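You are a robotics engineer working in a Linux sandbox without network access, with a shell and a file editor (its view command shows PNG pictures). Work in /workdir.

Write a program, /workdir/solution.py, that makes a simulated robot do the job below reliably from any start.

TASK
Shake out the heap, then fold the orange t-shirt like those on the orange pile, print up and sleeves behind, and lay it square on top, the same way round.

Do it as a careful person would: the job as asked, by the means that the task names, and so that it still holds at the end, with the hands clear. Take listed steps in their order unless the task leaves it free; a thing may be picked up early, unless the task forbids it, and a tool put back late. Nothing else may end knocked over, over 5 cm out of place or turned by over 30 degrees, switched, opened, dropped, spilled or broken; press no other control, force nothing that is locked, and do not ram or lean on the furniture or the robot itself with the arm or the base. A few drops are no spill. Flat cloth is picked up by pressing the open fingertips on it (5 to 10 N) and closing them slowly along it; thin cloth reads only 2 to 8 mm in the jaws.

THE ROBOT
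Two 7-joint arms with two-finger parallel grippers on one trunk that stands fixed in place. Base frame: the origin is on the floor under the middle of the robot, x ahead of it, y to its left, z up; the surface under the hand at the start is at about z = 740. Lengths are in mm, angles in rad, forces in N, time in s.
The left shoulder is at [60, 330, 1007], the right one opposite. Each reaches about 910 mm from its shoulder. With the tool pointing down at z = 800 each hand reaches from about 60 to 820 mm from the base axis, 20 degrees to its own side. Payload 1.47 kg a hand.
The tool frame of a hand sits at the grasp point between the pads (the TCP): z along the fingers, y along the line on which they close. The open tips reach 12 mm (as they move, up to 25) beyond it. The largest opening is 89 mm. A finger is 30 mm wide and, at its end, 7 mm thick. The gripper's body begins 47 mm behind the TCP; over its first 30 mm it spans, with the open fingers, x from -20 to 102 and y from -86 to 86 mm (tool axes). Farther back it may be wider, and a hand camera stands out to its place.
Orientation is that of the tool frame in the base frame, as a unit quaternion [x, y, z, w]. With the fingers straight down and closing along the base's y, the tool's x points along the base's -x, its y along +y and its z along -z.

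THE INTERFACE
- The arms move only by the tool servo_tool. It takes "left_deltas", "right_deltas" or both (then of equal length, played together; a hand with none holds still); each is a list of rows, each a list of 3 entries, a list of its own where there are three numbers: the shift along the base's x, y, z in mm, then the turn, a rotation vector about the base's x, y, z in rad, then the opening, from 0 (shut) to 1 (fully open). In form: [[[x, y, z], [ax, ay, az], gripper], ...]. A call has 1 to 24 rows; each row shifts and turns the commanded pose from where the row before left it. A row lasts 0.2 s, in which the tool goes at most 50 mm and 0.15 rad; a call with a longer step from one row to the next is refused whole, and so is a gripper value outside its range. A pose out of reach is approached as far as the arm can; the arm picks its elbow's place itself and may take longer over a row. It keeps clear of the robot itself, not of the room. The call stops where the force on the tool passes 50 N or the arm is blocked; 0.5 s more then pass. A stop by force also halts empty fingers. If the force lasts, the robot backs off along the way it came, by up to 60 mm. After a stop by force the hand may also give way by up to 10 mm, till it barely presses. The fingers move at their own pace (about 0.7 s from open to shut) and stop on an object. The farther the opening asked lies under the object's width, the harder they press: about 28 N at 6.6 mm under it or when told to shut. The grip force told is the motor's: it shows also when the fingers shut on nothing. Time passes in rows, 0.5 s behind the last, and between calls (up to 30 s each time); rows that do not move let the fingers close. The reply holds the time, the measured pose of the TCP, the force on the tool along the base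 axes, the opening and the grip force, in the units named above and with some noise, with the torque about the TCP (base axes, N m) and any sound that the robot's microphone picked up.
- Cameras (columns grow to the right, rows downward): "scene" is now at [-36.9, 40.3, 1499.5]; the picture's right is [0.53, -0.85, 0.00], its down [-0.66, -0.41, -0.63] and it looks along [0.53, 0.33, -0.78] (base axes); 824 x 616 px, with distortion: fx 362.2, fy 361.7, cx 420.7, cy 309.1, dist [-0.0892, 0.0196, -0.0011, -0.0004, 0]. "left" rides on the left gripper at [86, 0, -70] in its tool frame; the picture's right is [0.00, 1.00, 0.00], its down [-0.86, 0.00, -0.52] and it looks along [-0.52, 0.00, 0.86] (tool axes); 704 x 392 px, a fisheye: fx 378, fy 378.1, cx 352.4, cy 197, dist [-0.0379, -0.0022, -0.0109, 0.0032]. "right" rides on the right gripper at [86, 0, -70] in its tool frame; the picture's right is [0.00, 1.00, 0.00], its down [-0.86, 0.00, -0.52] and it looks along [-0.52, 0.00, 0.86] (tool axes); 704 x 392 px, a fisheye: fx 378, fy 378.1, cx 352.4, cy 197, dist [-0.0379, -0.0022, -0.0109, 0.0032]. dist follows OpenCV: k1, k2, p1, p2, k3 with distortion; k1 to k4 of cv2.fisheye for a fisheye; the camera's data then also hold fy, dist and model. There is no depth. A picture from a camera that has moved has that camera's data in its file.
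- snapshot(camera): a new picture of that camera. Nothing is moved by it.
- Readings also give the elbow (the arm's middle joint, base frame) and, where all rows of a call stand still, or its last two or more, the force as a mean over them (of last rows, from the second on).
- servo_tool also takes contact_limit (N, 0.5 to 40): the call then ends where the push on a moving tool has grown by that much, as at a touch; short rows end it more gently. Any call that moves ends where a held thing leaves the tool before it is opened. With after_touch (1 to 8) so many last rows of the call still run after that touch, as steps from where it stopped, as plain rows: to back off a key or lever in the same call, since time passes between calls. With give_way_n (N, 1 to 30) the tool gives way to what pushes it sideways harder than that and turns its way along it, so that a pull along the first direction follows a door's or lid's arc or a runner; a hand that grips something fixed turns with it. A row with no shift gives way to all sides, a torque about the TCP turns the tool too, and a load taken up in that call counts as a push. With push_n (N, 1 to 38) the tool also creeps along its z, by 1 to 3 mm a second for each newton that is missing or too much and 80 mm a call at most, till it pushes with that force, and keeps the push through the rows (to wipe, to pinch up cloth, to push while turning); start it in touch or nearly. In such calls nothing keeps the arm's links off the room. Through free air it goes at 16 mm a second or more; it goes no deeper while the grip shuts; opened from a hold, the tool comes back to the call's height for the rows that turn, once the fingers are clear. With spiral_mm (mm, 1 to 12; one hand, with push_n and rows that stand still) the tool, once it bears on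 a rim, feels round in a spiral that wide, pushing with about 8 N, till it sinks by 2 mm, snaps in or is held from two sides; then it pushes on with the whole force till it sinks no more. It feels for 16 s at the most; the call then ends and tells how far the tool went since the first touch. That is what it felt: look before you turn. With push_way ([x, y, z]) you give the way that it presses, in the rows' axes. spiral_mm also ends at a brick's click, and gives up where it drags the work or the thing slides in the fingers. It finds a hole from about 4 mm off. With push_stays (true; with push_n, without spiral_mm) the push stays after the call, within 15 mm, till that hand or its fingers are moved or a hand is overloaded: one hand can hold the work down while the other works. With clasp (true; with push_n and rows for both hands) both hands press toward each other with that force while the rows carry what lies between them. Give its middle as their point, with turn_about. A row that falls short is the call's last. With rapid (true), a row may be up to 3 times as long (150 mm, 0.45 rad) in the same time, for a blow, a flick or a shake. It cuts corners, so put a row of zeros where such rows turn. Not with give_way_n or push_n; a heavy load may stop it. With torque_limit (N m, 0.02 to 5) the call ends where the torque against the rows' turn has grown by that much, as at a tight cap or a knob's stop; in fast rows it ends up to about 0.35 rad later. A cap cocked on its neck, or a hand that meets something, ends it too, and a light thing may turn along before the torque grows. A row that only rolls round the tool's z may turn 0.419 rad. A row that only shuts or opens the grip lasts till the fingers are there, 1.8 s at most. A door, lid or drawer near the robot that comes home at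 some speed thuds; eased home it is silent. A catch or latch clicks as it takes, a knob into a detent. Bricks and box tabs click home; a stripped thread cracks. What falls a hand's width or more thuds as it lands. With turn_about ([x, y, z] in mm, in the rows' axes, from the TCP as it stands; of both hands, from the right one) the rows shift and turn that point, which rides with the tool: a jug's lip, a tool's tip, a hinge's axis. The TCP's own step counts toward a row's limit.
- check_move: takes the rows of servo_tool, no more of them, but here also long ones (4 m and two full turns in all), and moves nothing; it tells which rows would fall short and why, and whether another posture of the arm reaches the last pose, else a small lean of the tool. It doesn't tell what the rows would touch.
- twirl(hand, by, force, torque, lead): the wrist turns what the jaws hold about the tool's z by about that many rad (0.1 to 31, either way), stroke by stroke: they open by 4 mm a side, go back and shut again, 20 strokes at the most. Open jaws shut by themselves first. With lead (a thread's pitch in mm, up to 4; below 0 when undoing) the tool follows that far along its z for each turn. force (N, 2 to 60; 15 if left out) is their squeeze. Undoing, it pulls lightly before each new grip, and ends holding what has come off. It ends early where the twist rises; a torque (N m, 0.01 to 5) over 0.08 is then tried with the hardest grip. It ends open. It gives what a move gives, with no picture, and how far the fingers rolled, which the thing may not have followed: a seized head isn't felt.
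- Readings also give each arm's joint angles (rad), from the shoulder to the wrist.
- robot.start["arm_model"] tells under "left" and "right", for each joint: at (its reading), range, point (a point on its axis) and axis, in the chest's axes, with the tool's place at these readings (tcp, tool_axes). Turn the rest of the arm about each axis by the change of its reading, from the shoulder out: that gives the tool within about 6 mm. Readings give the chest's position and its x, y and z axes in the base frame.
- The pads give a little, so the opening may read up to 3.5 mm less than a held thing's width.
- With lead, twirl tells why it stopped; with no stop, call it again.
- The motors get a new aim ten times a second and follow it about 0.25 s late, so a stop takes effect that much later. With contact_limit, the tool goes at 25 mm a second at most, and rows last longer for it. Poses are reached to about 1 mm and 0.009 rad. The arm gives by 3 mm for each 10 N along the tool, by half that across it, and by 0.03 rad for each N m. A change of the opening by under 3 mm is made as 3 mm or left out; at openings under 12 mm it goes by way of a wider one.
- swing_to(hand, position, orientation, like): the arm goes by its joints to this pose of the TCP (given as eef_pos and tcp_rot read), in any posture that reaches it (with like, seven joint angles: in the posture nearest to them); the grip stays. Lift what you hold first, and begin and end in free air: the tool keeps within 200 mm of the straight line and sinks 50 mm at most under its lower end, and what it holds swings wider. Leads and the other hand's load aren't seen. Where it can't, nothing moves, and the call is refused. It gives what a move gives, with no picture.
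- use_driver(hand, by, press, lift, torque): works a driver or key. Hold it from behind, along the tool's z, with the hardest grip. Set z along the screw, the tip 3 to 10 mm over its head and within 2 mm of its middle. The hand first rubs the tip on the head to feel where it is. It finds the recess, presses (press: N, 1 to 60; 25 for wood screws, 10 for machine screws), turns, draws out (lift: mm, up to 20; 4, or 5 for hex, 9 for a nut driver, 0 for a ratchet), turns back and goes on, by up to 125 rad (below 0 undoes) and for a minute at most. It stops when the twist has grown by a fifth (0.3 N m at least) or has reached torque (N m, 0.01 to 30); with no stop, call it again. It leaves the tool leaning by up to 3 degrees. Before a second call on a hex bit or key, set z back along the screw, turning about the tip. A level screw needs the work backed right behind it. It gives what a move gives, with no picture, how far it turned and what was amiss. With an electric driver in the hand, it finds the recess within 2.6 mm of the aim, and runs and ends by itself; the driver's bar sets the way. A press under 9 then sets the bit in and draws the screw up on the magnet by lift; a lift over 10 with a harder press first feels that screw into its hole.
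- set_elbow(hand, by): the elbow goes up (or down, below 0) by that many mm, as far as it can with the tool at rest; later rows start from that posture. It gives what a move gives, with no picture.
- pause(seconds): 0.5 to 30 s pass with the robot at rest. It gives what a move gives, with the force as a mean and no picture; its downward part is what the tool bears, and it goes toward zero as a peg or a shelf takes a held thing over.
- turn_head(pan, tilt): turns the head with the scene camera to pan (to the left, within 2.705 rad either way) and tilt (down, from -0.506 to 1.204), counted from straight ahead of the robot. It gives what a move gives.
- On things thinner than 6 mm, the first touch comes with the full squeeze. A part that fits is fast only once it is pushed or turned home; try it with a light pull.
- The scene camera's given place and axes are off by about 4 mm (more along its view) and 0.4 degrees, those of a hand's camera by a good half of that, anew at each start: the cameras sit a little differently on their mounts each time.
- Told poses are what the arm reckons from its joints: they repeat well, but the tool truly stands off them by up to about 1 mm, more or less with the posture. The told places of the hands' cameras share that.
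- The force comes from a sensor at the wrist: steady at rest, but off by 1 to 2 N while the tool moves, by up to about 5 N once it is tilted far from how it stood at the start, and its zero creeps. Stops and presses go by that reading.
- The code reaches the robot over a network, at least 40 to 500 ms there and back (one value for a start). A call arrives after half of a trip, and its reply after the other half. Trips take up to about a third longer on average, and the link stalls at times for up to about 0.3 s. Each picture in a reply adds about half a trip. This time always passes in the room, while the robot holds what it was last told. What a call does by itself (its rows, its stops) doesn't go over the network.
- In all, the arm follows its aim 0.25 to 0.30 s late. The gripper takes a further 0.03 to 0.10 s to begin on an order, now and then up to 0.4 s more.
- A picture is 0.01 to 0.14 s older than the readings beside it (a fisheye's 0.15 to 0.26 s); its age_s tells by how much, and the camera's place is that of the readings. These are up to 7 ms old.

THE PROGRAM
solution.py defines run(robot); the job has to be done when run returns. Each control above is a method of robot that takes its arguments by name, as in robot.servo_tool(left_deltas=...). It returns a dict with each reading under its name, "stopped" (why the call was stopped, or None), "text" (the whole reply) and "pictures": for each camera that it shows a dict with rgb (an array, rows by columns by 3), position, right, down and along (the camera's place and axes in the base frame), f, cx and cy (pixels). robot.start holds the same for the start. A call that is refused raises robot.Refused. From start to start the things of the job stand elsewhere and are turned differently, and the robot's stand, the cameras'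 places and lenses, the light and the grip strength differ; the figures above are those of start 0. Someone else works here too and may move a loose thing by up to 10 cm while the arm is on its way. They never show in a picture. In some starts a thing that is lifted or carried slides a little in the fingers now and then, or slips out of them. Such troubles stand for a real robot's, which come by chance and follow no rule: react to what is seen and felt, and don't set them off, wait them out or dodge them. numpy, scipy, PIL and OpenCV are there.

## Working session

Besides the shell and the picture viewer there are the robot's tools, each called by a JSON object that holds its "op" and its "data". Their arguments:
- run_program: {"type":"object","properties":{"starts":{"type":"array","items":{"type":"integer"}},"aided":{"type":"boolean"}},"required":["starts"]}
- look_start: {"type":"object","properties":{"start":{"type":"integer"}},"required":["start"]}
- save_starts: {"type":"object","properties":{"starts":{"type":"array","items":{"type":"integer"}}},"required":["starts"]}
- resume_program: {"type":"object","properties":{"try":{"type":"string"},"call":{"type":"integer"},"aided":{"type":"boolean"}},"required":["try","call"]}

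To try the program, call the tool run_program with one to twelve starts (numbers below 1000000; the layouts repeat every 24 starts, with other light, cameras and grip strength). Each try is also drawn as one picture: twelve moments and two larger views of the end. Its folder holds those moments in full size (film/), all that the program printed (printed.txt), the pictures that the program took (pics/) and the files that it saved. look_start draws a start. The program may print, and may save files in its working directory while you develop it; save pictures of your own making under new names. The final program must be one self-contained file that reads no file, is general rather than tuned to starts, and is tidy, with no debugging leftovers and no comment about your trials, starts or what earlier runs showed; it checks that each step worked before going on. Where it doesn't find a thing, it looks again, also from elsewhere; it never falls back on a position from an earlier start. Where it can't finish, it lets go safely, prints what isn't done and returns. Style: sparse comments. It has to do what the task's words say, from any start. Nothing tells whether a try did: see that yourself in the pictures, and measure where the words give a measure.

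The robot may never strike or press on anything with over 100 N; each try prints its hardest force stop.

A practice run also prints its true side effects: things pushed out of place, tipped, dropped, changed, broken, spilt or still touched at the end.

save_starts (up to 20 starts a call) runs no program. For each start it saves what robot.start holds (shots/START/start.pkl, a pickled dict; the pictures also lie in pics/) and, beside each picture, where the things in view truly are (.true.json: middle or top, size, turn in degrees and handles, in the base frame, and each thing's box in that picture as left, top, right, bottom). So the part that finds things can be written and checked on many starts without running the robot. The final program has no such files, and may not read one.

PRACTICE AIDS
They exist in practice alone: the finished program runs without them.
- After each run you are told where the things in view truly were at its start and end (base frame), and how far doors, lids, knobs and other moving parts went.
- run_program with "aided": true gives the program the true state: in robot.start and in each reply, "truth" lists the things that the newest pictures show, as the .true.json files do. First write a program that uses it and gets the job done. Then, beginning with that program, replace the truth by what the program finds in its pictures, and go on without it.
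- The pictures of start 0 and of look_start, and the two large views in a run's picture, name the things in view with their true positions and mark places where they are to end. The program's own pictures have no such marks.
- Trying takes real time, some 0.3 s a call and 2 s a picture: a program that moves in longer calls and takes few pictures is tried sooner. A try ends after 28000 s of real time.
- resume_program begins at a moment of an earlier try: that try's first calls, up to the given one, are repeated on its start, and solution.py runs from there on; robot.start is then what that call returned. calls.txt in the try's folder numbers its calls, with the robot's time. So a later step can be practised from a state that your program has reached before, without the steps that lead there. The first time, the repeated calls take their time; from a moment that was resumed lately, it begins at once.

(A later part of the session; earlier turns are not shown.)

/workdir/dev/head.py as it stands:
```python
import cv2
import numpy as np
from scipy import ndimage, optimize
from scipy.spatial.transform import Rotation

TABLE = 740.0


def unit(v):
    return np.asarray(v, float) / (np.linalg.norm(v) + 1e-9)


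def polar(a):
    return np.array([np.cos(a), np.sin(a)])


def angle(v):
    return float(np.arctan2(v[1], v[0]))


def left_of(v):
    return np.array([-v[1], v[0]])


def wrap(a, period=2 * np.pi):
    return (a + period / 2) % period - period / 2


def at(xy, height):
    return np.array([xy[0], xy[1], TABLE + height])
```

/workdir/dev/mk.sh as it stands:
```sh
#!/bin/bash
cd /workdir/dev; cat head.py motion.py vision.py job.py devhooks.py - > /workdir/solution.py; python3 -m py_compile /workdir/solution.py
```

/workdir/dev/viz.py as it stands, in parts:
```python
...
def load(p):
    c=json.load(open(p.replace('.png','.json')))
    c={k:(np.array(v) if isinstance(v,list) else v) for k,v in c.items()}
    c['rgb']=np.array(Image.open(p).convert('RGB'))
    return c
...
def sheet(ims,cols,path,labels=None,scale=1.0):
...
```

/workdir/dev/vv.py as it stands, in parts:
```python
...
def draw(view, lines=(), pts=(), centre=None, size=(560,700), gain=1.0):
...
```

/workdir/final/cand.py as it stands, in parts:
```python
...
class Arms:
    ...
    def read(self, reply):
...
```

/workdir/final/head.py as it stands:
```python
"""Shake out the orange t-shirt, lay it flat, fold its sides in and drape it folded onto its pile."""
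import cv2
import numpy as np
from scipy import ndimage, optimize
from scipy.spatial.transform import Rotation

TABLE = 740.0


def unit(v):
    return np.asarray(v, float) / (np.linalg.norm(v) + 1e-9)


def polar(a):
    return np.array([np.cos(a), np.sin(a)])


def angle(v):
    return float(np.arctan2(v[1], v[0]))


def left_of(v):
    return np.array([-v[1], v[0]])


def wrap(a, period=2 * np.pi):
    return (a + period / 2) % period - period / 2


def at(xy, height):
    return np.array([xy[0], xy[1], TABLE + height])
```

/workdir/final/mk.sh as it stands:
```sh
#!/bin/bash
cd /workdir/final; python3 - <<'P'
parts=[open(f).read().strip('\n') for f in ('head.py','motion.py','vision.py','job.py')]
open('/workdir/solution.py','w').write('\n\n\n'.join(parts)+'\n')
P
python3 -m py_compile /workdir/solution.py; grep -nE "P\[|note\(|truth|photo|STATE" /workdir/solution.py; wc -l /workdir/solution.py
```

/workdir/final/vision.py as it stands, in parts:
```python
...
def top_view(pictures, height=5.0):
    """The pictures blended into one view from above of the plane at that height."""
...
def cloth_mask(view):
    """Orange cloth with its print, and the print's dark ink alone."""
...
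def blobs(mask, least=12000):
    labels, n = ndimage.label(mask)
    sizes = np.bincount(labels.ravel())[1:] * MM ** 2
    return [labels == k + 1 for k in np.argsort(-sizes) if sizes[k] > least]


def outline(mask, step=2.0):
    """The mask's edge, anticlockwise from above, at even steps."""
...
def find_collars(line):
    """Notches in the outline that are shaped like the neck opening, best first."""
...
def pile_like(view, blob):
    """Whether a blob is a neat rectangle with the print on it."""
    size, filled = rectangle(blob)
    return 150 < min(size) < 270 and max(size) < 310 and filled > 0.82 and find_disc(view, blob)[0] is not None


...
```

{"op": "run_program", "data": {"starts": [360,361,363,364,365,367,368,372,373,377,379,383], "aided": true}}

```text
start 360: the program ran to its end; ended at 559 s after 262 calls; force stops 0; side effects: none; picture: runs/033_start360/film.png
truly, at the start (base frame, mm): orange t-shirt middle [441.0, 376.0, 772.0], its own corners (two of the hem, then the upper outer ends) [[438.0, 438.0, 742.0], [438.0, 389.0, 741.0], [345.0, 344.0, 741.0], [512.0, 424.0, 741.0]], the middle of its top edge [420.0, 288.0, 744.0], 20% lying open; folded orange t-shirt middle [353.0, 34.0, 771.0], turned -83.0 degrees; folded orange t-shirt middle [365.0, 43.0, 750.0], turned -85.0 degrees; card tray middle [615.0, -45.0, 762.0], turned -90.0 degrees; preamp leaflet middle [824.0, 130.0, 873.0], turned -90.0 degrees; earplug case middle [380.0, -295.0, 749.0], turned -2.0 degrees
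truly, at the end (base frame, mm): orange t-shirt middle [351.0, 33.0, 793.0], its own corners (two of the hem, then the upper outer ends) [[409.0, 62.0, 790.0], [430.0, 11.0, 791.0], [384.0, 74.0, 791.0], [403.0, -8.0, 796.0]], the middle of its top edge [471.0, 41.0, 774.0], 29% lying open; folded orange t-shirt middle [353.0, 34.0, 771.0], turned -83.0 degrees; folded orange t-shirt middle [365.0, 43.0, 750.0], turned -85.0 degrees
truly, parts that move: blue box left front ear turns from 90 (shut) to 0 (open) degrees: -0 at the start, -0 to -0 on the way, -0 at the end; blue box inner wall turns from 90 (shut) to 0 (open) degrees: -0 at the start, -0 to -0 on the way, -0 at the end; blue box wall top turns from 90 (shut) to 0 (open) degrees: -0 at the start, -0 to -0 on the way, -0 at the end; blue box front wall turns from 90 (shut) to 0 (open) degrees: -0 at the start, -0 to -0 on the way, -0 at the end; blue box left side turns from 90 (shut) to 0 (open) degrees: 0 at the start, 0 to 0 on the way, 0 at the end
4 heap; 20 shaken; 45 hung; 66 diagonal; 88 hung; 111 diagonal; 135 shoulders; 273 piled; 278 shares [0.46, 0.39, 0.68, 0.34, 0.47, 0.59]
Folding again, as the shirt is forced
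278 astray; 309 fetched; 332 shaken; 355 hung; 378 diagonal; 407 shoulders; 432 shoulders; 555 piled; 558 shares [0.22, 0.88, 0.6, 0.33, 0.59, 0.57]
558 finished; Done

start 361: the program ran to its end; ended at 649 s after 299 calls; force stops 0; side effects: none; picture: runs/033_start361/film.png
truly, at the start (base frame, mm): orange t-shirt middle [419.0, 384.0, 772.0], its own corners (two of the hem, then the upper outer ends) [[422.0, 322.0, 742.0], [422.0, 371.0, 741.0], [515.0, 416.0, 741.0], [348.0, 336.0, 741.0]], the middle of its top edge [440.0, 472.0, 744.0], 20% lying open; folded orange t-shirt middle [356.0, 15.0, 771.0], turned -94.0 degrees; folded orange t-shirt middle [366.0, 14.0, 750.0], turned -97.0 degrees; card tray middle [615.0, -45.0, 762.0], turned -90.0 degrees; preamp leaflet middle [824.0, 130.0, 873.0], turned -90.0 degrees; earplug case middle [380.0, -295.0, 749.0], turned -2.0 degrees
truly, at the end (base frame, mm): orange t-shirt middle [358.0, 19.0, 792.0], its own corners (two of the hem, then the upper outer ends) [[414.0, 6.0, 790.0], [414.0, -13.0, 790.0], [422.0, 39.0, 790.0], [409.0, 3.0, 804.0]], the middle of its top edge [475.0, 11.0, 770.0], 30% lying open; folded orange t-shirt middle [356.0, 15.0, 771.0], turned -94.0 degrees; folded orange t-shirt middle [366.0, 14.0, 750.0], turned -97.0 degrees
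truly, parts that move: blue box inner wall turns from 90 (shut) to 0 (open) degrees: -0 at the start, -0 to -0 on the way, -0 at the end; blue box left front ear turns from 90 (shut) to 0 (open) degrees: -0 at the start, -0 to -0 on the way, -0 at the end; blue box wall top turns from 90 (shut) to 0 (open) degrees: -0 at the start, -0 to -0 on the way, -0 at the end; blue box front wall turns from 90 (shut) to 0 (open) degrees: -0 at the start, -0 to -0 on the way, -0 at the end; blue box left side turns from 90 (shut) to 0 (open) degrees: 0 at the start, 0 to 0 on the way, 0 at the end
4 heap; 22 shaken; 45 hung; 69 diagonal; 93 shoulders; 218 piled; 222 shares [1.03, 0.46, 0.67, 0.99, 0.59, 0.54]
Folding again, as the shirt is forced
222 astray; 254 fetched; 277 shaken; 301 hung; 326 diagonal; 351 hung; 373 diagonal; 399 shoulders; 424 hung; 449 diagonal; 474 hung; 497 diagonal; 522 shoulders; 644 piled; 649 shares [0.97, 0.93, 0.89, 0.67, 0.68, 0.63]
649 finished; Done

start 363: the program ran to its end; ended at 619 s after 288 calls; force stops 0; side effects: none; picture: runs/033_start363/film.png
truly, at the start (base frame, mm): orange t-shirt middle [569.0, 334.0, 772.0], its own corners (two of the hem, then the upper outer ends) [[572.0, 272.0, 742.0], [572.0, 321.0, 741.0], [665.0, 366.0, 741.0], [498.0, 286.0, 741.0]], the middle of its top edge [590.0, 422.0, 744.0], 20% lying open; folded orange t-shirt middle [512.0, -80.0, 771.0], turned -88.0 degrees; folded orange t-shirt middle [522.0, -76.0, 750.0], turned -91.0 degrees
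truly, at the end (base frame, mm): orange t-shirt middle [504.0, -80.0, 793.0], its own corners (two of the hem, then the upper outer ends) [[571.0, -66.0, 789.0], [581.0, -113.0, 789.0], [553.0, -42.0, 791.0], [558.0, -116.0, 796.0]], the middle of its top edge [616.0, -87.0, 783.0], 29% lying open; folded orange t-shirt middle [512.0, -80.0, 771.0], turned -88.0 degrees; folded orange t-shirt middle [522.0, -76.0, 750.0], turned -91.0 degrees
truly, parts that move: blue box inner wall turns from 90 (shut) to 0 (open) degrees: -0 at the start, -0 to -0 on the way, -0 at the end; blue box wall top turns from 90 (shut) to 0 (open) degrees: -0 at the start, -0 to -0 on the way, -0 at the end; blue box front wall turns from 90 (shut) to 0 (open) degrees: -0 at the start, -0 to -0 on the way, -0 at the end; blue box left front ear turns from 90 (shut) to 0 (open) degrees: -0 at the start, -0 to -0 on the way, -0 at the end; blue box right front ear turns from 90 (shut) to 0 (open) degrees: -0 at the start, -0 to -0 on the way, -0 at the end; blue box left side turns from 90 (shut) to 0 (open) degrees: 0 at the start, 0 to 0 on the way, 0 at the end; blue box right side turns from 90 (shut) to 0 (open) degrees: 0 at the start, 0 to 0 on the way, 0 at the end
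4 heap; 22 shaken; 45 hung; 69 diagonal; 92 shoulders; 222 piled; 226 shares [0.07, 0.44, 0.53, 0.45, 0.55, 0.58]
Folding again, as the shirt is forced
226 astray; 257 fetched; 281 shaken; 304 hung; 325 diagonal; 347 shoulders; 370 shoulders; 394 hung; 416 diagonal; 442 hung; 464 diagonal; 488 shoulders; 615 piled; 619 shares [0.14, 0.43, 0.71, 0.44, 0.54, 0.67]
619 finished; Done

start 364: the program ran to its end; ended at 1039 s after 431 calls; force stops 0; side effects: none; picture: runs/033_start364/film.png
truly, at the start (base frame, mm): orange t-shirt middle [419.0, 434.0, 772.0], its own corners (two of the hem, then the upper outer ends) [[422.0, 372.0, 742.0], [421.0, 421.0, 741.0], [515.0, 466.0, 741.0], [348.0, 387.0, 741.0]], the middle of its top edge [440.0, 523.0, 744.0], 20% lying open; folded orange t-shirt middle [326.0, 1.0, 771.0], turned -89.0 degrees; folded orange t-shirt middle [336.0, 4.0, 750.0], turned -92.0 degrees; card tray middle [600.0, 26.0, 762.0], turned -90.0 degrees
truly, at the end (base frame, mm): orange t-shirt middle [322.0, 6.0, 793.0], its own corners (two of the hem, then the upper outer ends) [[393.0, 9.0, 791.0], [401.0, -9.0, 790.0], [380.0, 44.0, 791.0], [379.0, -28.0, 795.0]], the middle of its top edge [433.0, 6.0, 783.0], 27% lying open; folded orange t-shirt middle [327.0, 1.0, 771.0], turned -89.0 degrees; folded orange t-shirt middle [336.0, 4.0, 750.0], turned -92.0 degrees
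truly, parts that move: blue box inner wall turns from 90 (shut) to 0 (open) degrees: -0 at the start, -0 to -0 on the way, -0 at the end; blue box wall top turns from 90 (shut) to 0 (open) degrees: -0 at the start, -0 to -0 on the way, -0 at the end; blue box front wall turns from 90 (shut) to 0 (open) degrees: -0 at the start, -0 to -0 on the way, -0 at the end; blue box left front ear turns from 90 (shut) to 0 (open) degrees: -0 at the start, -0 to -0 on the way, -0 at the end; blue box left side turns from 90 (shut) to 0 (open) degrees: 0 at the start, 0 to 0 on the way, 0 at the end; blue box right front ear turns from 90 (shut) to 0 (open) degrees: -0 at the start, -0 to -0 on the way, -0 at the end; blue box left back ear turns from 90 (shut) to 0 (open) degrees: 0 at the start, 0 to 0 on the way, 0 at the end
5 heap; 24 shaken; 49 hung; 75 diagonal; 103 shoulders; 253 piled; 262 shares [0.69, 0.92, 0.89, 0.64, 0.54, 0.54]
Folding again, as the shirt is forced
262 astray; 297 fetched; 322 shaken; 348 hung; 373 diagonal; 400 shoulders; 428 shoulders; 455 hung; 479 diagonal; 506 shoulders; 644 piled; 649 shares [0.0, 1.14, 0.46, 0.54, 0.54, 0.55]
Folding again, as the shirt stands out at an end
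649 astray; 682 fetched; 708 shaken; 733 hung; 758 diagonal; 788 hung; 813 diagonal; 839 hung; 863 diagonal; 891 shoulders; 1033 piled; 1038 shares [0.4, 0.41, 0.82, 0.29, 0.5, 0.5]
1038 finished; Done

start 365: the program ran to its end; ended at 1956 s after 876 calls; force stops 0; side effects: none; picture: runs/033_start365/film.png
truly, at the start (base frame, mm): orange t-shirt middle [569.0, 334.0, 772.0], its own corners (two of the hem, then the upper outer ends) [[572.0, 272.0, 742.0], [572.0, 321.0, 741.0], [665.0, 366.0, 741.0], [498.0, 286.0, 741.0]], the middle of its top edge [590.0, 422.0, 744.0], 20% lying open; folded orange t-shirt middle [504.0, -46.0, 771.0], turned -87.0 degrees; folded orange t-shirt middle [515.0, -41.0, 750.0], turned -90.0 degrees
truly, at the end (base frame, mm): orange t-shirt middle [498.0, -52.0, 793.0], its own corners (two of the hem, then the upper outer ends) [[563.0, -38.0, 787.0], [565.0, -61.0, 790.0], [548.0, -34.0, 793.0], [552.0, -89.0, 798.0]], the middle of its top edge [606.0, -60.0, 783.0], 28% lying open; folded orange t-shirt middle [504.0, -46.0, 771.0], turned -87.0 degrees; folded orange t-shirt middle [515.0, -41.0, 750.0], turned -90.0 degrees
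truly, parts that move: blue box inner wall turns from 90 (shut) to 0 (open) degrees: -0 at the start, -0 to -0 on the way, -0 at the end; blue box wall top turns from 90 (shut) to 0 (open) degrees: -0 at the start, -0 to -0 on the way, -0 at the end; blue box front wall turns from 90 (shut) to 0 (open) degrees: -0 at the start, -0 to -0 on the way, -0 at the end; blue box left front ear turns from 90 (shut) to 0 (open) degrees: -0 at the start, -0 to -0 on the way, -0 at the end; blue box right front ear turns from 90 (shut) to 0 (open) degrees: -0 at the start, -0 to -0 on the way, -0 at the end; blue box left side turns from 90 (shut) to 0 (open) degrees: 0 at the start, 0 to 0 on the way, 0 at the end; blue box right side turns from 90 (shut) to 0 (open) degrees: 0 at the start, 0 to 0 on the way, 0 at the end
4 heap; 22 shaken; 47 hung; 70 diagonal; 96 shoulders; 224 piled; 229 shares [0.49, 0.66, 0.99, 0.16, 0.6, 0.5]
Folding again, as the shirt is forced
229 astray; 263 fetched; 288 shaken; 312 hung; 333 diagonal; 358 shoulders; 384 shoulders; 410 hung; 433 diagonal; 456 hung; 477 diagonal; 501 shoulders; 526 shoulders; 550 hung; 575 diagonal; 599 hung; 622 diagonal; 648 hung; 670 diagonal; 693 hung; 716 diagonal; 742 hung; 764 diagonal; 791 hung; 813 diagonal; 839 hung; 862 diagonal; 887 shoulders; 1024 piled; 1029 shares [0.78, 1.15, 1.16, 0.96, 0.7, 0.91]
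Folding again, as the shirt is not square
1029 astray; 1062 fetched; 1086 shaken; 1112 hung; 1135 diagonal; Looking again, as a hand cannot get down to the cloth
1171 hung; 1194 diagonal; 1217 hung; 1239 diagonal; 1263 shoulders; Looking again, as the sides are not folded straight
1366 shoulders; 1390 shoulders; 1416 hung; 1440 diagonal; 1467 hung; 1490 diagonal; 1516 shoulders; Looking again, as the sides are not folded straight
1618 hung; 1639 diagonal; 1664 hung; 1688 diagonal; 1714 shoulders; 1738 shoulders; 1764 hung; 1785 diagonal; 1810 shoulders; 1950 piled; 1956 shares [0.75, 0.4, 0.69, 0.22, 0.62, 0.87]
1956 finished; Done

start 367: the program ran to its end; ended at 536 s after 272 calls; force stops 0; side effects: none; picture: runs/033_start367/film.png
truly, at the start (base frame, mm): orange t-shirt middle [469.0, 434.0, 772.0], its own corners (two of the hem, then the upper outer ends) [[472.0, 372.0, 742.0], [471.0, 421.0, 741.0], [565.0, 466.0, 741.0], [398.0, 387.0, 741.0]], the middle of its top edge [490.0, 523.0, 744.0], 20% lying open; folded orange t-shirt middle [404.0, 36.0, 771.0], turned -96.0 degrees; folded orange t-shirt middle [413.0, 34.0, 750.0], turned -98.0 degrees; card tray middle [665.0, 5.0, 762.0], turned -90.0 degrees
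truly, at the end (base frame, mm): orange t-shirt middle [396.0, 35.0, 792.0], its own corners (two of the hem, then the upper outer ends) [[449.0, 37.0, 788.0], [452.0, 10.0, 789.0], [450.0, 72.0, 792.0], [449.0, -7.0, 796.0]], the middle of its top edge [523.0, 19.0, 779.0], 30% lying open; folded orange t-shirt middle [404.0, 36.0, 771.0], turned -96.0 degrees; folded orange t-shirt middle [413.0, 34.0, 750.0], turned -98.0 degrees
truly, parts that move: blue box inner wall turns from 90 (shut) to 0 (open) degrees: -0 at the start, -0 to -0 on the way, -0 at the end; blue box wall top turns from 90 (shut) to 0 (open) degrees: -0 at the start, -0 to -0 on the way, -0 at the end; blue box left front ear turns from 90 (shut) to 0 (open) degrees: -0 at the start, -0 to -0 on the way, -0 at the end; blue box front wall turns from 90 (shut) to 0 (open) degrees: -0 at the start, -0 to -0 on the way, -0 at the end; blue box left side turns from 90 (shut) to 0 (open) degrees: 0 at the start, 0 to 0 on the way, 0 at the end; blue box right front ear turns from 90 (shut) to 0 (open) degrees: -0 at the start, -0 to -0 on the way, -0 at the end
4 heap; 20 shaken; 42 hung; 61 diagonal; 86 shoulders; 198 piled; 202 shares [1.02, 0.49, 0.77, 0.34, 0.45, 0.67]
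Folding again, as the shirt is forced
202 astray; 234 fetched; 257 shaken; 278 hung; 299 diagonal; 322 hung; 343 diagonal; 365 hung; 387 diagonal; 409 shoulders; 532 piled; 536 shares [0.13, 0.92, 0.45, 0.24, 0.54, 0.54]
536 finished; Done

start 368: the program ran to its end; ended at 704 s after 323 calls; force stops 0; side effects: none; picture: runs/033_start368/film.png
truly, at the start (base frame, mm): orange t-shirt middle [469.0, 334.0, 772.0], its own corners (two of the hem, then the upper outer ends) [[472.0, 272.0, 742.0], [472.0, 321.0, 741.0], [565.0, 366.0, 741.0], [398.0, 286.0, 741.0]], the middle of its top edge [490.0, 422.0, 744.0], 20% lying open; folded orange t-shirt middle [391.0, -80.0, 771.0], turned -95.0 degrees; folded orange t-shirt middle [401.0, -82.0, 750.0], turned -98.0 degrees; card tray middle [665.0, -95.0, 762.0], turned -90.0 degrees; preamp leaflet middle [874.0, 80.0, 873.0], turned -90.0 degrees
truly, at the end (base frame, mm): orange t-shirt middle [383.0, -78.0, 794.0], its own corners (two of the hem, then the upper outer ends) [[459.0, -65.0, 791.0], [466.0, -103.0, 797.0], [433.0, -49.0, 792.0], [429.0, -117.0, 796.0]], the middle of its top edge [475.0, -107.0, 783.0], 27% lying open; folded orange t-shirt middle [391.0, -80.0, 771.0], turned -95.0 degrees; folded orange t-shirt middle [401.0, -82.0, 750.0], turned -98.0 degrees
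truly, parts that move: blue box inner wall turns from 90 (shut) to 0 (open) degrees: -0 at the start, -0 to -0 on the way, -0 at the end; blue box wall top turns from 90 (shut) to 0 (open) degrees: -0 at the start, -0 to -0 on the way, -0 at the end; blue box left front ear turns from 90 (shut) to 0 (open) degrees: -0 at the start, -0 to -0 on the way, -0 at the end; blue box front wall turns from 90 (shut) to 0 (open) degrees: -0 at the start, -0 to -0 on the way, -0 at the end; blue box left side turns from 90 (shut) to 0 (open) degrees: 0 at the start, 0 to 0 on the way, 0 at the end; blue box right front ear turns from 90 (shut) to 0 (open) degrees: -0 at the start, -0 to -0 on the way, -0 at the end
4 heap; 22 shaken; 46 hung; 68 diagonal; 92 shoulders; 220 piled; 225 shares [0.21, 0.42, 0.81, 0.23, 0.55, 0.57]
Folding again, as the shirt is forced
225 astray; 256 fetched; 280 shaken; 304 hung; 327 diagonal; 353 shoulders; 378 shoulders; 404 hung; 426 diagonal; Looking again, as a hand cannot get down to the cloth
Looking again, as a hand cannot get down to the cloth
475 hung; 497 diagonal; 522 hung; 545 diagonal; 571 shoulders; 699 piled; 703 shares [0.17, 0.24, 0.68, 0.54, 0.49, 0.6]
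703 finished; Done

start 372: the program ran to its end; ended at 619 s after 289 calls; force stops 0; side effects: none; picture: runs/033_start372/film.png
truly, at the start (base frame, mm): orange t-shirt middle [541.0, 376.0, 772.0], its own corners (two of the hem, then the upper outer ends) [[538.0, 438.0, 742.0], [538.0, 389.0, 741.0], [445.0, 344.0, 741.0], [612.0, 424.0, 741.0]], the middle of its top edge [520.0, 288.0, 744.0], 20% lying open; folded orange t-shirt middle [432.0, -91.0, 771.0], turned -91.0 degrees; folded orange t-shirt middle [442.0, -89.0, 750.0], turned -94.0 degrees; card tray middle [702.0, -78.0, 762.0], turned -89.0 degrees
truly, at the end (base frame, mm): orange t-shirt middle [416.0, -81.0, 793.0], its own corners (two of the hem, then the upper outer ends) [[490.0, -53.0, 789.0], [504.0, -93.0, 786.0], [469.0, -61.0, 789.0], [462.0, -128.0, 797.0]], the middle of its top edge [530.0, -89.0, 783.0], 28% lying open; folded orange t-shirt middle [432.0, -91.0, 771.0], turned -91.0 degrees; folded orange t-shirt middle [442.0, -89.0, 750.0], turned -94.0 degrees
truly, parts that move: blue box inner wall turns from 90 (shut) to 0 (open) degrees: -0 at the start, -0 to -0 on the way, -0 at the end; blue box wall top turns from 90 (shut) to 0 (open) degrees: -0 at the start, -0 to -0 on the way, -0 at the end; blue box front wall turns from 90 (shut) to 0 (open) degrees: -0 at the start, -0 to -0 on the way, -0 at the end; blue box right front ear turns from 90 (shut) to 0 (open) degrees: -0 at the start, -0 to -0 on the way, -0 at the end; blue box left front ear turns from 90 (shut) to 0 (open) degrees: -0 at the start, -0 to -0 on the way, -0 at the end; blue box left side turns from 90 (shut) to 0 (open) degrees: 0 at the start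, 0 to 0 on the way, 0 at the end; blue box right side turns from 90 (shut) to 0 (open) degrees: 0 at the start, 0 to 0 on the way, 0 at the end; blue box left back ear turns from 90 (shut) to 0 (open) degrees: 0 at the start, 0 to 0 on the way, 0 at the end
4 heap; 22 shaken; 47 hung; 72 diagonal; 94 hung; 117 diagonal; 142 shoulders; 270 piled; 274 shares [0.59, 0.66, 0.63, 0.47, 0.5, 0.5]
Folding again, as the shirt is forced
274 astray; 305 fetched; 328 shaken; 350 hung; 373 diagonal; 398 hung; 420 diagonal; 443 hung; 465 diagonal; 489 shoulders; 615 piled; 619 shares [0.59, 0.89, 0.88, 0.8, 0.53, 0.51]
619 finished; Done

start 373: the program ran to its end; ended at 444 s after 226 calls; force stops 0; side effects: none; picture: runs/033_start373/film.png
truly, at the start (base frame, mm): orange t-shirt middle [469.0, 334.0, 772.0], its own corners (two of the hem, then the upper outer ends) [[472.0, 272.0, 742.0], [472.0, 321.0, 741.0], [565.0, 366.0, 741.0], [398.0, 286.0, 741.0]], the middle of its top edge [490.0, 422.0, 744.0], 20% lying open; folded orange t-shirt middle [392.0, -78.0, 771.0], turned -84.0 degrees; folded orange t-shirt middle [404.0, -69.0, 750.0], turned -86.0 degrees
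truly, at the end (base frame, mm): orange t-shirt middle [383.0, -77.0, 792.0], its own corners (two of the hem, then the upper outer ends) [[447.0, -40.0, 789.0], [450.0, -83.0, 790.0], [436.0, -37.0, 790.0], [436.0, -111.0, 796.0]], the middle of its top edge [503.0, -70.0, 783.0], 30% lying open; folded orange t-shirt middle [392.0, -78.0, 771.0], turned -84.0 degrees; folded orange t-shirt middle [404.0, -69.0, 750.0], turned -86.0 degrees
truly, parts that move: blue box inner wall turns from 90 (shut) to 0 (open) degrees: -0 at the start, -0 to -0 on the way, -0 at the end; blue box wall top turns from 90 (shut) to 0 (open) degrees: -0 at the start, -0 to -0 on the way, -0 at the end; blue box left front ear turns from 90 (shut) to 0 (open) degrees: -0 at the start, -0 to -0 on the way, -0 at the end; blue box front wall turns from 90 (shut) to 0 (open) degrees: -0 at the start, -0 to -0 on the way, -0 at the end; blue box left side turns from 90 (shut) to 0 (open) degrees: 0 at the start, 0 to 0 on the way, 0 at the end; blue box right front ear turns from 90 (shut) to 0 (open) degrees: -0 at the start, -0 to -0 on the way, -0 at the end
4 heap; 21 shaken; 43 hung; 65 diagonal; 90 shoulders; 206 piled; 210 shares [0.32, 0.52, 0.65, 0.13, 0.57, 0.59]
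Folding again, as the shirt is forced
210 astray; 237 fetched; 261 shaken; 282 hung; 304 diagonal; 328 shoulders; 440 piled; 444 shares [0.3, 0.55, 0.67, 0.31, 0.62, 0.58]
444 finished; Done

start 377: the program ran to its end; ended at 923 s after 460 calls; force stops 0; side effects: none; picture: runs/033_start377/film.png
truly, at the start (base frame, mm): orange t-shirt middle [569.0, 334.0, 772.0], its own corners (two of the hem, then the upper outer ends) [[572.0, 272.0, 742.0], [571.0, 321.0, 741.0], [665.0, 366.0, 741.0], [498.0, 287.0, 741.0]], the middle of its top edge [590.0, 423.0, 744.0], 20% lying open; folded orange t-shirt middle [507.0, -112.0, 771.0], turned -91.0 degrees; folded orange t-shirt middle [517.0, -110.0, 750.0], turned -93.0 degrees
truly, at the end (base frame, mm): orange t-shirt middle [497.0, -113.0, 793.0], its own corners (two of the hem, then the upper outer ends) [[578.0, -85.0, 791.0], [586.0, -140.0, 796.0], [533.0, -85.0, 790.0], [545.0, -144.0, 796.0]], the middle of its top edge [588.0, -131.0, 783.0], 28% lying open; folded orange t-shirt middle [507.0, -112.0, 771.0], turned -91.0 degrees; folded orange t-shirt middle [517.0, -110.0, 750.0], turned -93.0 degrees
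truly, parts that move: blue box inner wall turns from 90 (shut) to 0 (open) degrees: -0 at the start, -0 to -0 on the way, -0 at the end; blue box wall top turns from 90 (shut) to 0 (open) degrees: -0 at the start, -0 to -0 on the way, -0 at the end; blue box front wall turns from 90 (shut) to 0 (open) degrees: -0 at the start, -0 to -0 on the way, -0 at the end; blue box left front ear turns from 90 (shut) to 0 (open) degrees: -0 at the start, -0 to -0 on the way, -0 at the end; blue box right front ear turns from 90 (shut) to 0 (open) degrees: -0 at the start, -0 to -0 on the way, -0 at the end; blue box left side turns from 90 (shut) to 0 (open) degrees: 0 at the start, 0 to 0 on the way, 0 at the end; blue box right side turns from 90 (shut) to 0 (open) degrees: 0 at the start, 0 to 0 on the way, 0 at the end; blue box back wall turns from 90 (shut) to 0 (open) degrees: -0 at the start, -0 to -0 on the way, -0 at the end
4 heap; 21 shaken; 43 hung; 66 diagonal; 89 hung; 110 diagonal; 134 hung; 155 diagonal; 180 shoulders; 295 piled; 299 shares [0.18, 0.29, 0.89, 0.69, 0.49, 0.62]
Folding again, as the shirt is forced
299 astray; 325 fetched; 346 shaken; 367 hung; 386 diagonal; 409 hung; 428 diagonal; 450 shoulders; 475 hung; 496 diagonal; 520 hung; 540 diagonal; 564 hung; 584 diagonal; 607 hung; 628 diagonal; 652 hung; 672 diagonal; Looking again, as a hand cannot get down to the cloth
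Looking again, as a hand cannot get down to the cloth
716 hung; 735 diagonal; 756 hung; 777 diagonal; 797 shoulders; 918 piled; 922 shares [0.57, 0.47, 0.78, 0.68, 0.75, 0.56]
922 finished; Done

start 379: the program ran to its end; ended at 1330 s after 633 calls; force stops 0; side effects: none; picture: runs/033_start379/film.png
truly, at the start (base frame, mm): orange t-shirt middle [469.0, 434.0, 772.0], its own corners (two of the hem, then the upper outer ends) [[472.0, 372.0, 742.0], [472.0, 421.0, 741.0], [565.0, 466.0, 741.0], [398.0, 386.0, 741.0]], the middle of its top edge [490.0, 522.0, 744.0], 20% lying open; folded orange t-shirt middle [396.0, 113.0, 771.0], turned -96.0 degrees; folded orange t-shirt middle [406.0, 111.0, 750.0], turned -98.0 degrees; card tray middle [665.0, 5.0, 762.0], turned -90.0 degrees; earplug case middle [430.0, -245.0, 749.0], turned -2.0 degrees
truly, at the end (base frame, mm): orange t-shirt middle [384.0, 112.0, 793.0], its own corners (two of the hem, then the upper outer ends) [[448.0, 107.0, 788.0], [458.0, 50.0, 788.0], [408.0, 130.0, 794.0], [441.0, 67.0, 795.0]], the middle of its top edge [503.0, 109.0, 783.0], 29% lying open; folded orange t-shirt middle [396.0, 113.0, 771.0], turned -95.0 degrees; folded orange t-shirt middle [406.0, 111.0, 750.0], turned -98.0 degrees
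truly, parts that move: blue box inner wall turns from 90 (shut) to 0 (open) degrees: -0 at the start, -0 to -0 on the way, -0 at the end; blue box wall top turns from 90 (shut) to 0 (open) degrees: -0 at the start, -0 to -0 on the way, -0 at the end; blue box left front ear turns from 90 (shut) to 0 (open) degrees: -0 at the start, -0 to -0 on the way, -0 at the end; blue box front wall turns from 90 (shut) to 0 (open) degrees: -0 at the start, -0 to -0 on the way, -0 at the end; blue box left side turns from 90 (shut) to 0 (open) degrees: 0 at the start, 0 to 0 on the way, 0 at the end; blue box right front ear turns from 90 (shut) to 0 (open) degrees: -0 at the start, -0 to -0 on the way, -0 at the end
4 heap; 21 shaken; 46 hung; 67 diagonal; 92 shoulders; 223 piled; 228 shares [0.92, 0.79, 0.8, 0.57, 0.61, 0.58]
Folding again, as the shirt is forced
228 astray; 257 fetched; 279 shaken; 301 hung; 324 diagonal; 348 hung; 370 diagonal; 395 hung; 419 diagonal; Looking again, as the cloth is out of reach
Looking again, as the cloth is out of reach
454 hung; 476 diagonal; 498 hung; 521 diagonal; 545 hung; 567 diagonal; 590 hung; 612 diagonal; 635 hung; 658 diagonal; 682 hung; 704 diagonal; 730 hung; 756 diagonal; 779 hung; 800 diagonal; 823 hung; 846 diagonal; 871 hung; 893 diagonal; 918 hung; 940 diagonal; 968 hung; 992 diagonal; 1016 shoulders; Looking again, as the shoulders are out of reach
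1121 hung; 1140 diagonal; 1165 hung; 1187 diagonal; 1208 shoulders; 1326 piled; 1330 shares [0.81, 0.58, 0.99, 0.21, 0.56, 0.79]
1330 finished; Done

start 383: the program ran to its end; ended at 1202 s after 564 calls; force stops 0; side effects: none; picture: runs/033_start383/film.png
truly, at the start (base frame, mm): orange t-shirt middle [491.0, 426.0, 772.0], its own corners (two of the hem, then the upper outer ends) [[488.0, 488.0, 742.0], [488.0, 439.0, 741.0], [395.0, 394.0, 741.0], [562.0, 474.0, 741.0]], the middle of its top edge [470.0, 338.0, 744.0], 20% lying open; folded orange t-shirt middle [405.0, 9.0, 771.0], turned -92.0 degrees; folded orange t-shirt middle [415.0, 11.0, 750.0], turned -94.0 degrees; card tray middle [665.0, 5.0, 762.0], turned -90.0 degrees; earplug case middle [430.0, -245.0, 749.0], turned -2.0 degrees
truly, at the end (base frame, mm): orange t-shirt middle [410.0, 6.0, 794.0], its own corners (two of the hem, then the upper outer ends) [[477.0, 19.0, 790.0], [485.0, -7.0, 790.0], [466.0, 47.0, 791.0], [462.0, -37.0, 797.0]], the middle of its top edge [522.0, 2.0, 778.0], 28% lying open; folded orange t-shirt middle [405.0, 10.0, 771.0], turned -92.0 degrees; folded orange t-shirt middle [415.0, 11.0, 750.0], turned -94.0 degrees
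truly, parts that move: blue box inner wall turns from 90 (shut) to 0 (open) degrees: -0 at the start, -0 to -0 on the way, -0 at the end; blue box wall top turns from 90 (shut) to 0 (open) degrees: -0 at the start, -0 to -0 on the way, -0 at the end; blue box left front ear turns from 90 (shut) to 0 (open) degrees: -0 at the start, -0 to -0 on the way, -0 at the end; blue box front wall turns from 90 (shut) to 0 (open) degrees: -0 at the start, -0 to -0 on the way, -0 at the end; blue box left side turns from 90 (shut) to 0 (open) degrees: 0 at the start, 0 to 0 on the way, 0 at the end; blue box right front ear turns from 90 (shut) to 0 (open) degrees: -0 at the start, -0 to -0 on the way, -0 at the end; blue box left back ear turns from 90 (shut) to 0 (open) degrees: 0 at the start, 0 to 0 on the way, 0 at the end; blue box right side turns from 90 (shut) to 0 (open) degrees: 0 at the start, 0 to 0 on the way, 0 at the end
4 heap; 22 shaken; 44 hung; 66 diagonal; 90 hung; 113 diagonal; 134 shoulders; 158 shoulders; 180 hung; 202 diagonal; 227 hung; 247 diagonal; 271 hung; 293 diagonal; 318 hung; 341 diagonal; 364 hung; 385 diagonal; 408 hung; 429 diagonal; 451 hung; 472 diagonal; 495 hung; 517 diagonal; 540 hung; 562 diagonal; 588 hung; 611 diagonal; 634 hung; 656 diagonal; 680 shoulders; 808 piled; 812 shares [0.41, 0.55, 0.8, 0.44, 0.6, 0.51]
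Folding again, as the shirt is forced
812 astray; 843 fetched; 865 shaken; 889 hung; 912 diagonal; 935 shoulders; 959 shoulders; 984 hung; 1007 diagonal; 1030 hung; 1052 diagonal; 1075 shoulders; 1198 piled; 1201 shares [0.42, 0.5, 0.98, 0.56, 0.53, 0.59]
1201 finished; Done
```

```bash
/workdir/final/mk.sh; cmp /workdir/solution.py /workdir/final/cand.py && echo same; tail -5 /workdir/solution.py; cd /workdir/dev; python3 ve.py 033
```

```text
1029 /workdir/solution.py
same

def run(robot):
    job = Job(robot)
    job.work()
    print('Not done: ' + job.undone if job.undone else 'Done: the shirt lies folded on its pile')
360 u -96.0 91.0 v -108.0 127.0 size [186. 234.] turn -2.1 fill 0.92 disc [1. 4.] round 0.98 wr 0.024 seam 0.072
361 u -86.0 111.0 v -106.0 128.0 size [196. 232.] turn -1.2 fill 0.91 disc [17.  8.] round 0.95 wr 0.026 seam 0.062
363 u -89.0 96.0 v -114.0 118.0 size [184. 232.] turn 0.3 fill 0.93 disc [11. -7.] round 0.95 wr 0.034 seam 0.073
364 u -88.0 98.0 v -116.0 113.0 size [186. 228.] turn 1.0 fill 0.91 disc [  5. -13.] round 0.97 wr 0.027 seam 0.082
365 u -106.0 82.0 v -111.0 121.0 size [186. 232.] turn 3.0 fill 0.92 disc [-4. -5.] round 0.93 wr 0.030 seam 0.071
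367 u -92.0 90.0 v -120.0 122.0 size [179. 243.] turn -1.4 fill 0.95 disc [ 1. -2.] round 0.94 wr 0.024 seam 0.080
368 u -91.0 96.0 v -113.0 106.0 size [186. 220.] turn 1.3 fill 0.94 disc [  5. -17.] round 0.94 wr 0.032 seam 0.091
372 u -93.0 101.0 v -125.0 105.0 size [193. 231.] turn 2.3 fill 0.89 disc [ 10. -24.] round 0.93 wr 0.024 seam 0.074
373 u -92.0 97.0 v -120.0 116.0 size [191. 233.] turn -2.3 fill 0.92 disc [  2. -14.] round 0.97 wr 0.021 seam 0.070
377 u -95.0 101.0 v -117.0 103.0 size [196. 219.] turn 0.0 fill 0.94 disc [  6. -19.] round 0.96 wr 0.030 seam 0.059
379 u -99.0 101.0 v -119.0 115.0 size [199. 235.] turn -2.3 fill 0.87 disc [  8. -10.] round 0.95 wr 0.045 seam 0.076
383 u -94.0 96.0 v -101.0 123.0 size [188. 224.] turn -0.6 fill 0.92 disc [-4.  6.] round 0.94 wr 0.033 seam 0.077
```

View /tmp/v.png

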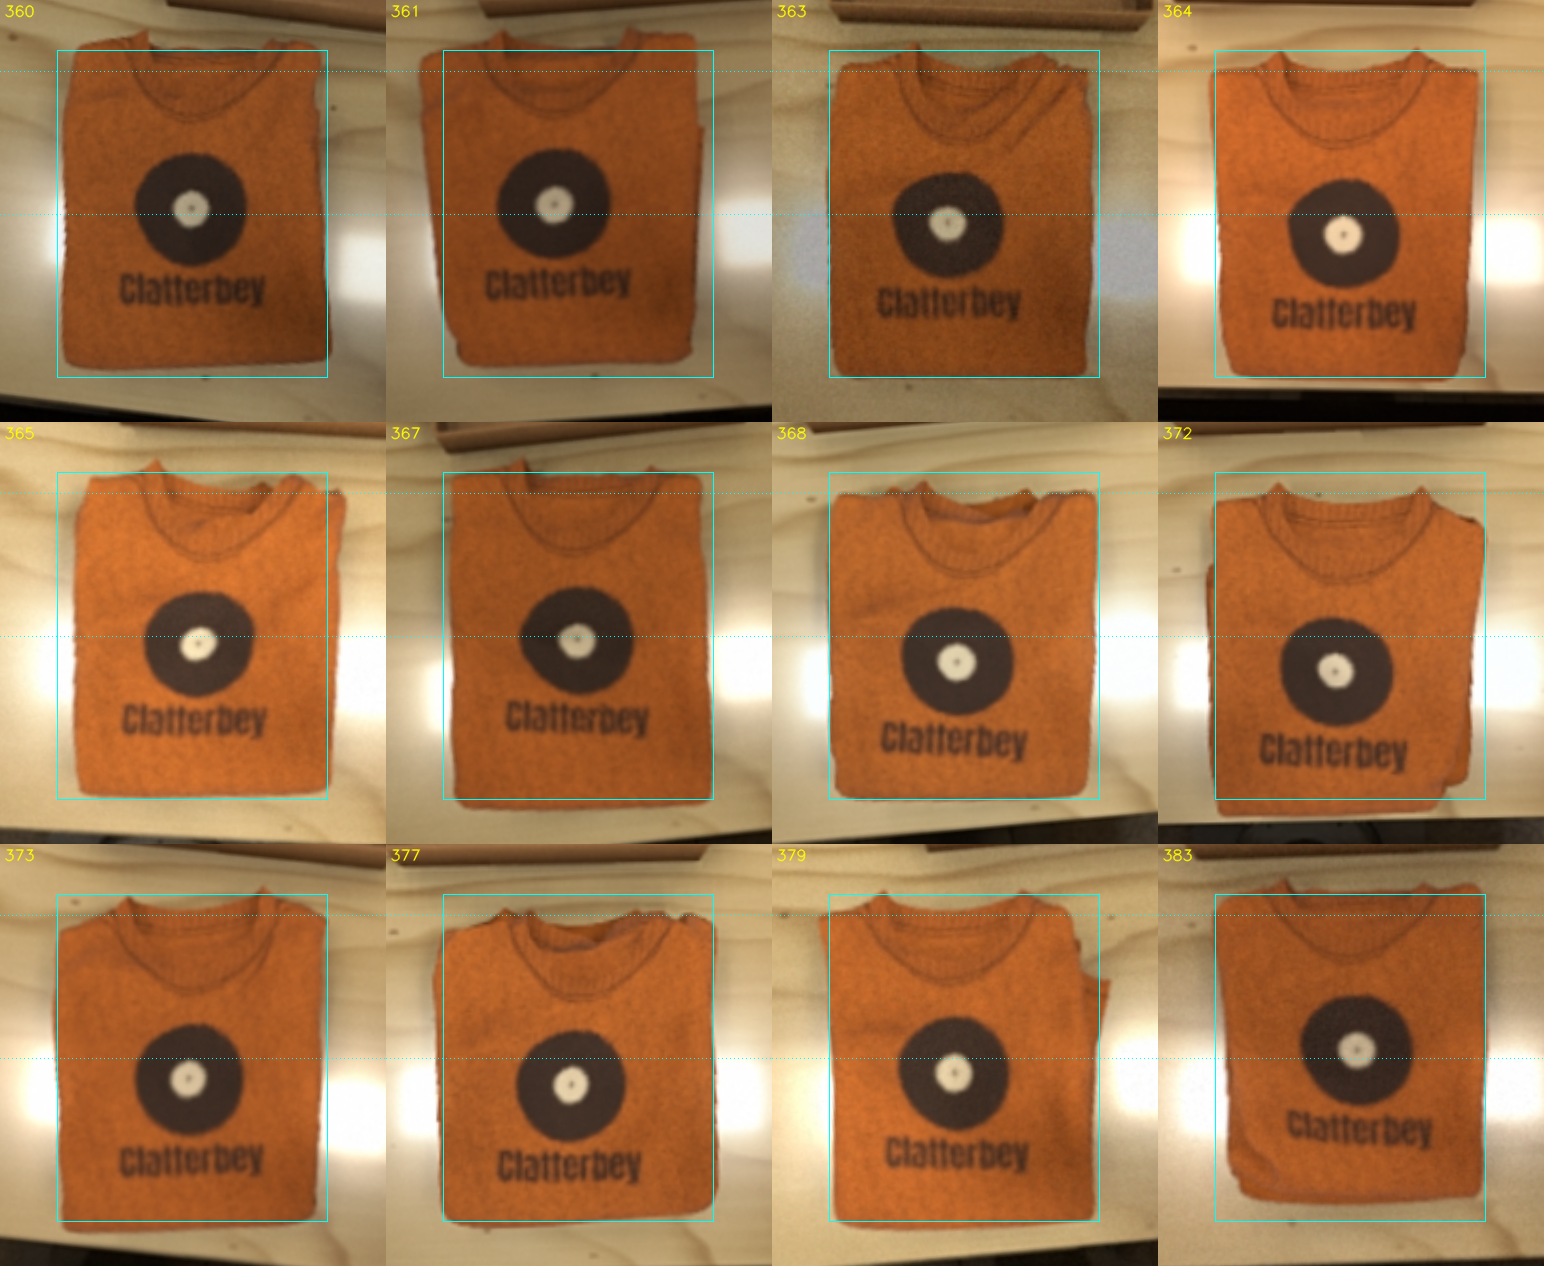

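```bash
cd /workdir/dev; cat > t_loop.py <<'P'
import sys
from viz import load, sheet, glob, os
import vv
exec(open('/workdir/final/head.py').read()); exec(open('/workdir/final/vision.py').read())
from multiprocessing import Pool
key=lambda f:int(os.path.basename(f).split('_')[0])
d='/workdir/runs/'+sys.argv[1]; L=sorted(glob.glob(d+'/pics/*_left.png'),key=key)[1:]
def one(k):
    v=top_view([load(f) for f in L[2*k:2*k+2]]); c,_=cloth_mask(v)
    B=[b for b in blobs(c) if not pile_like(v,b)]
    if not B: return vv.draw(v,centre=(470,400),size=(640,800)),f'{k} none'
    line=outline(B[0]); cs=find_collars(line)
    lab=' '.join(f"{c['error']:.1f}/{c['width']:.0f}/{min(s[2] for s in c['sides'])}" for c in cs[:2])
    return vv.draw(v,pts=[(c['middle'],(0,255,255)) for c in cs[:2]],centre=(470,400),size=(640,800)),f'{k} {lab}'
with Pool(8) as p: R=p.map(one,range(int(sys.argv[2]),min(int(sys.argv[3]),len(L)//2)))
sheet([r[0] for r in R],6,'/tmp/v.png',[r[1] for r in R],0.55)
P
python3 t_loop.py 033_start383 2 32
```

```text
(no output)
```

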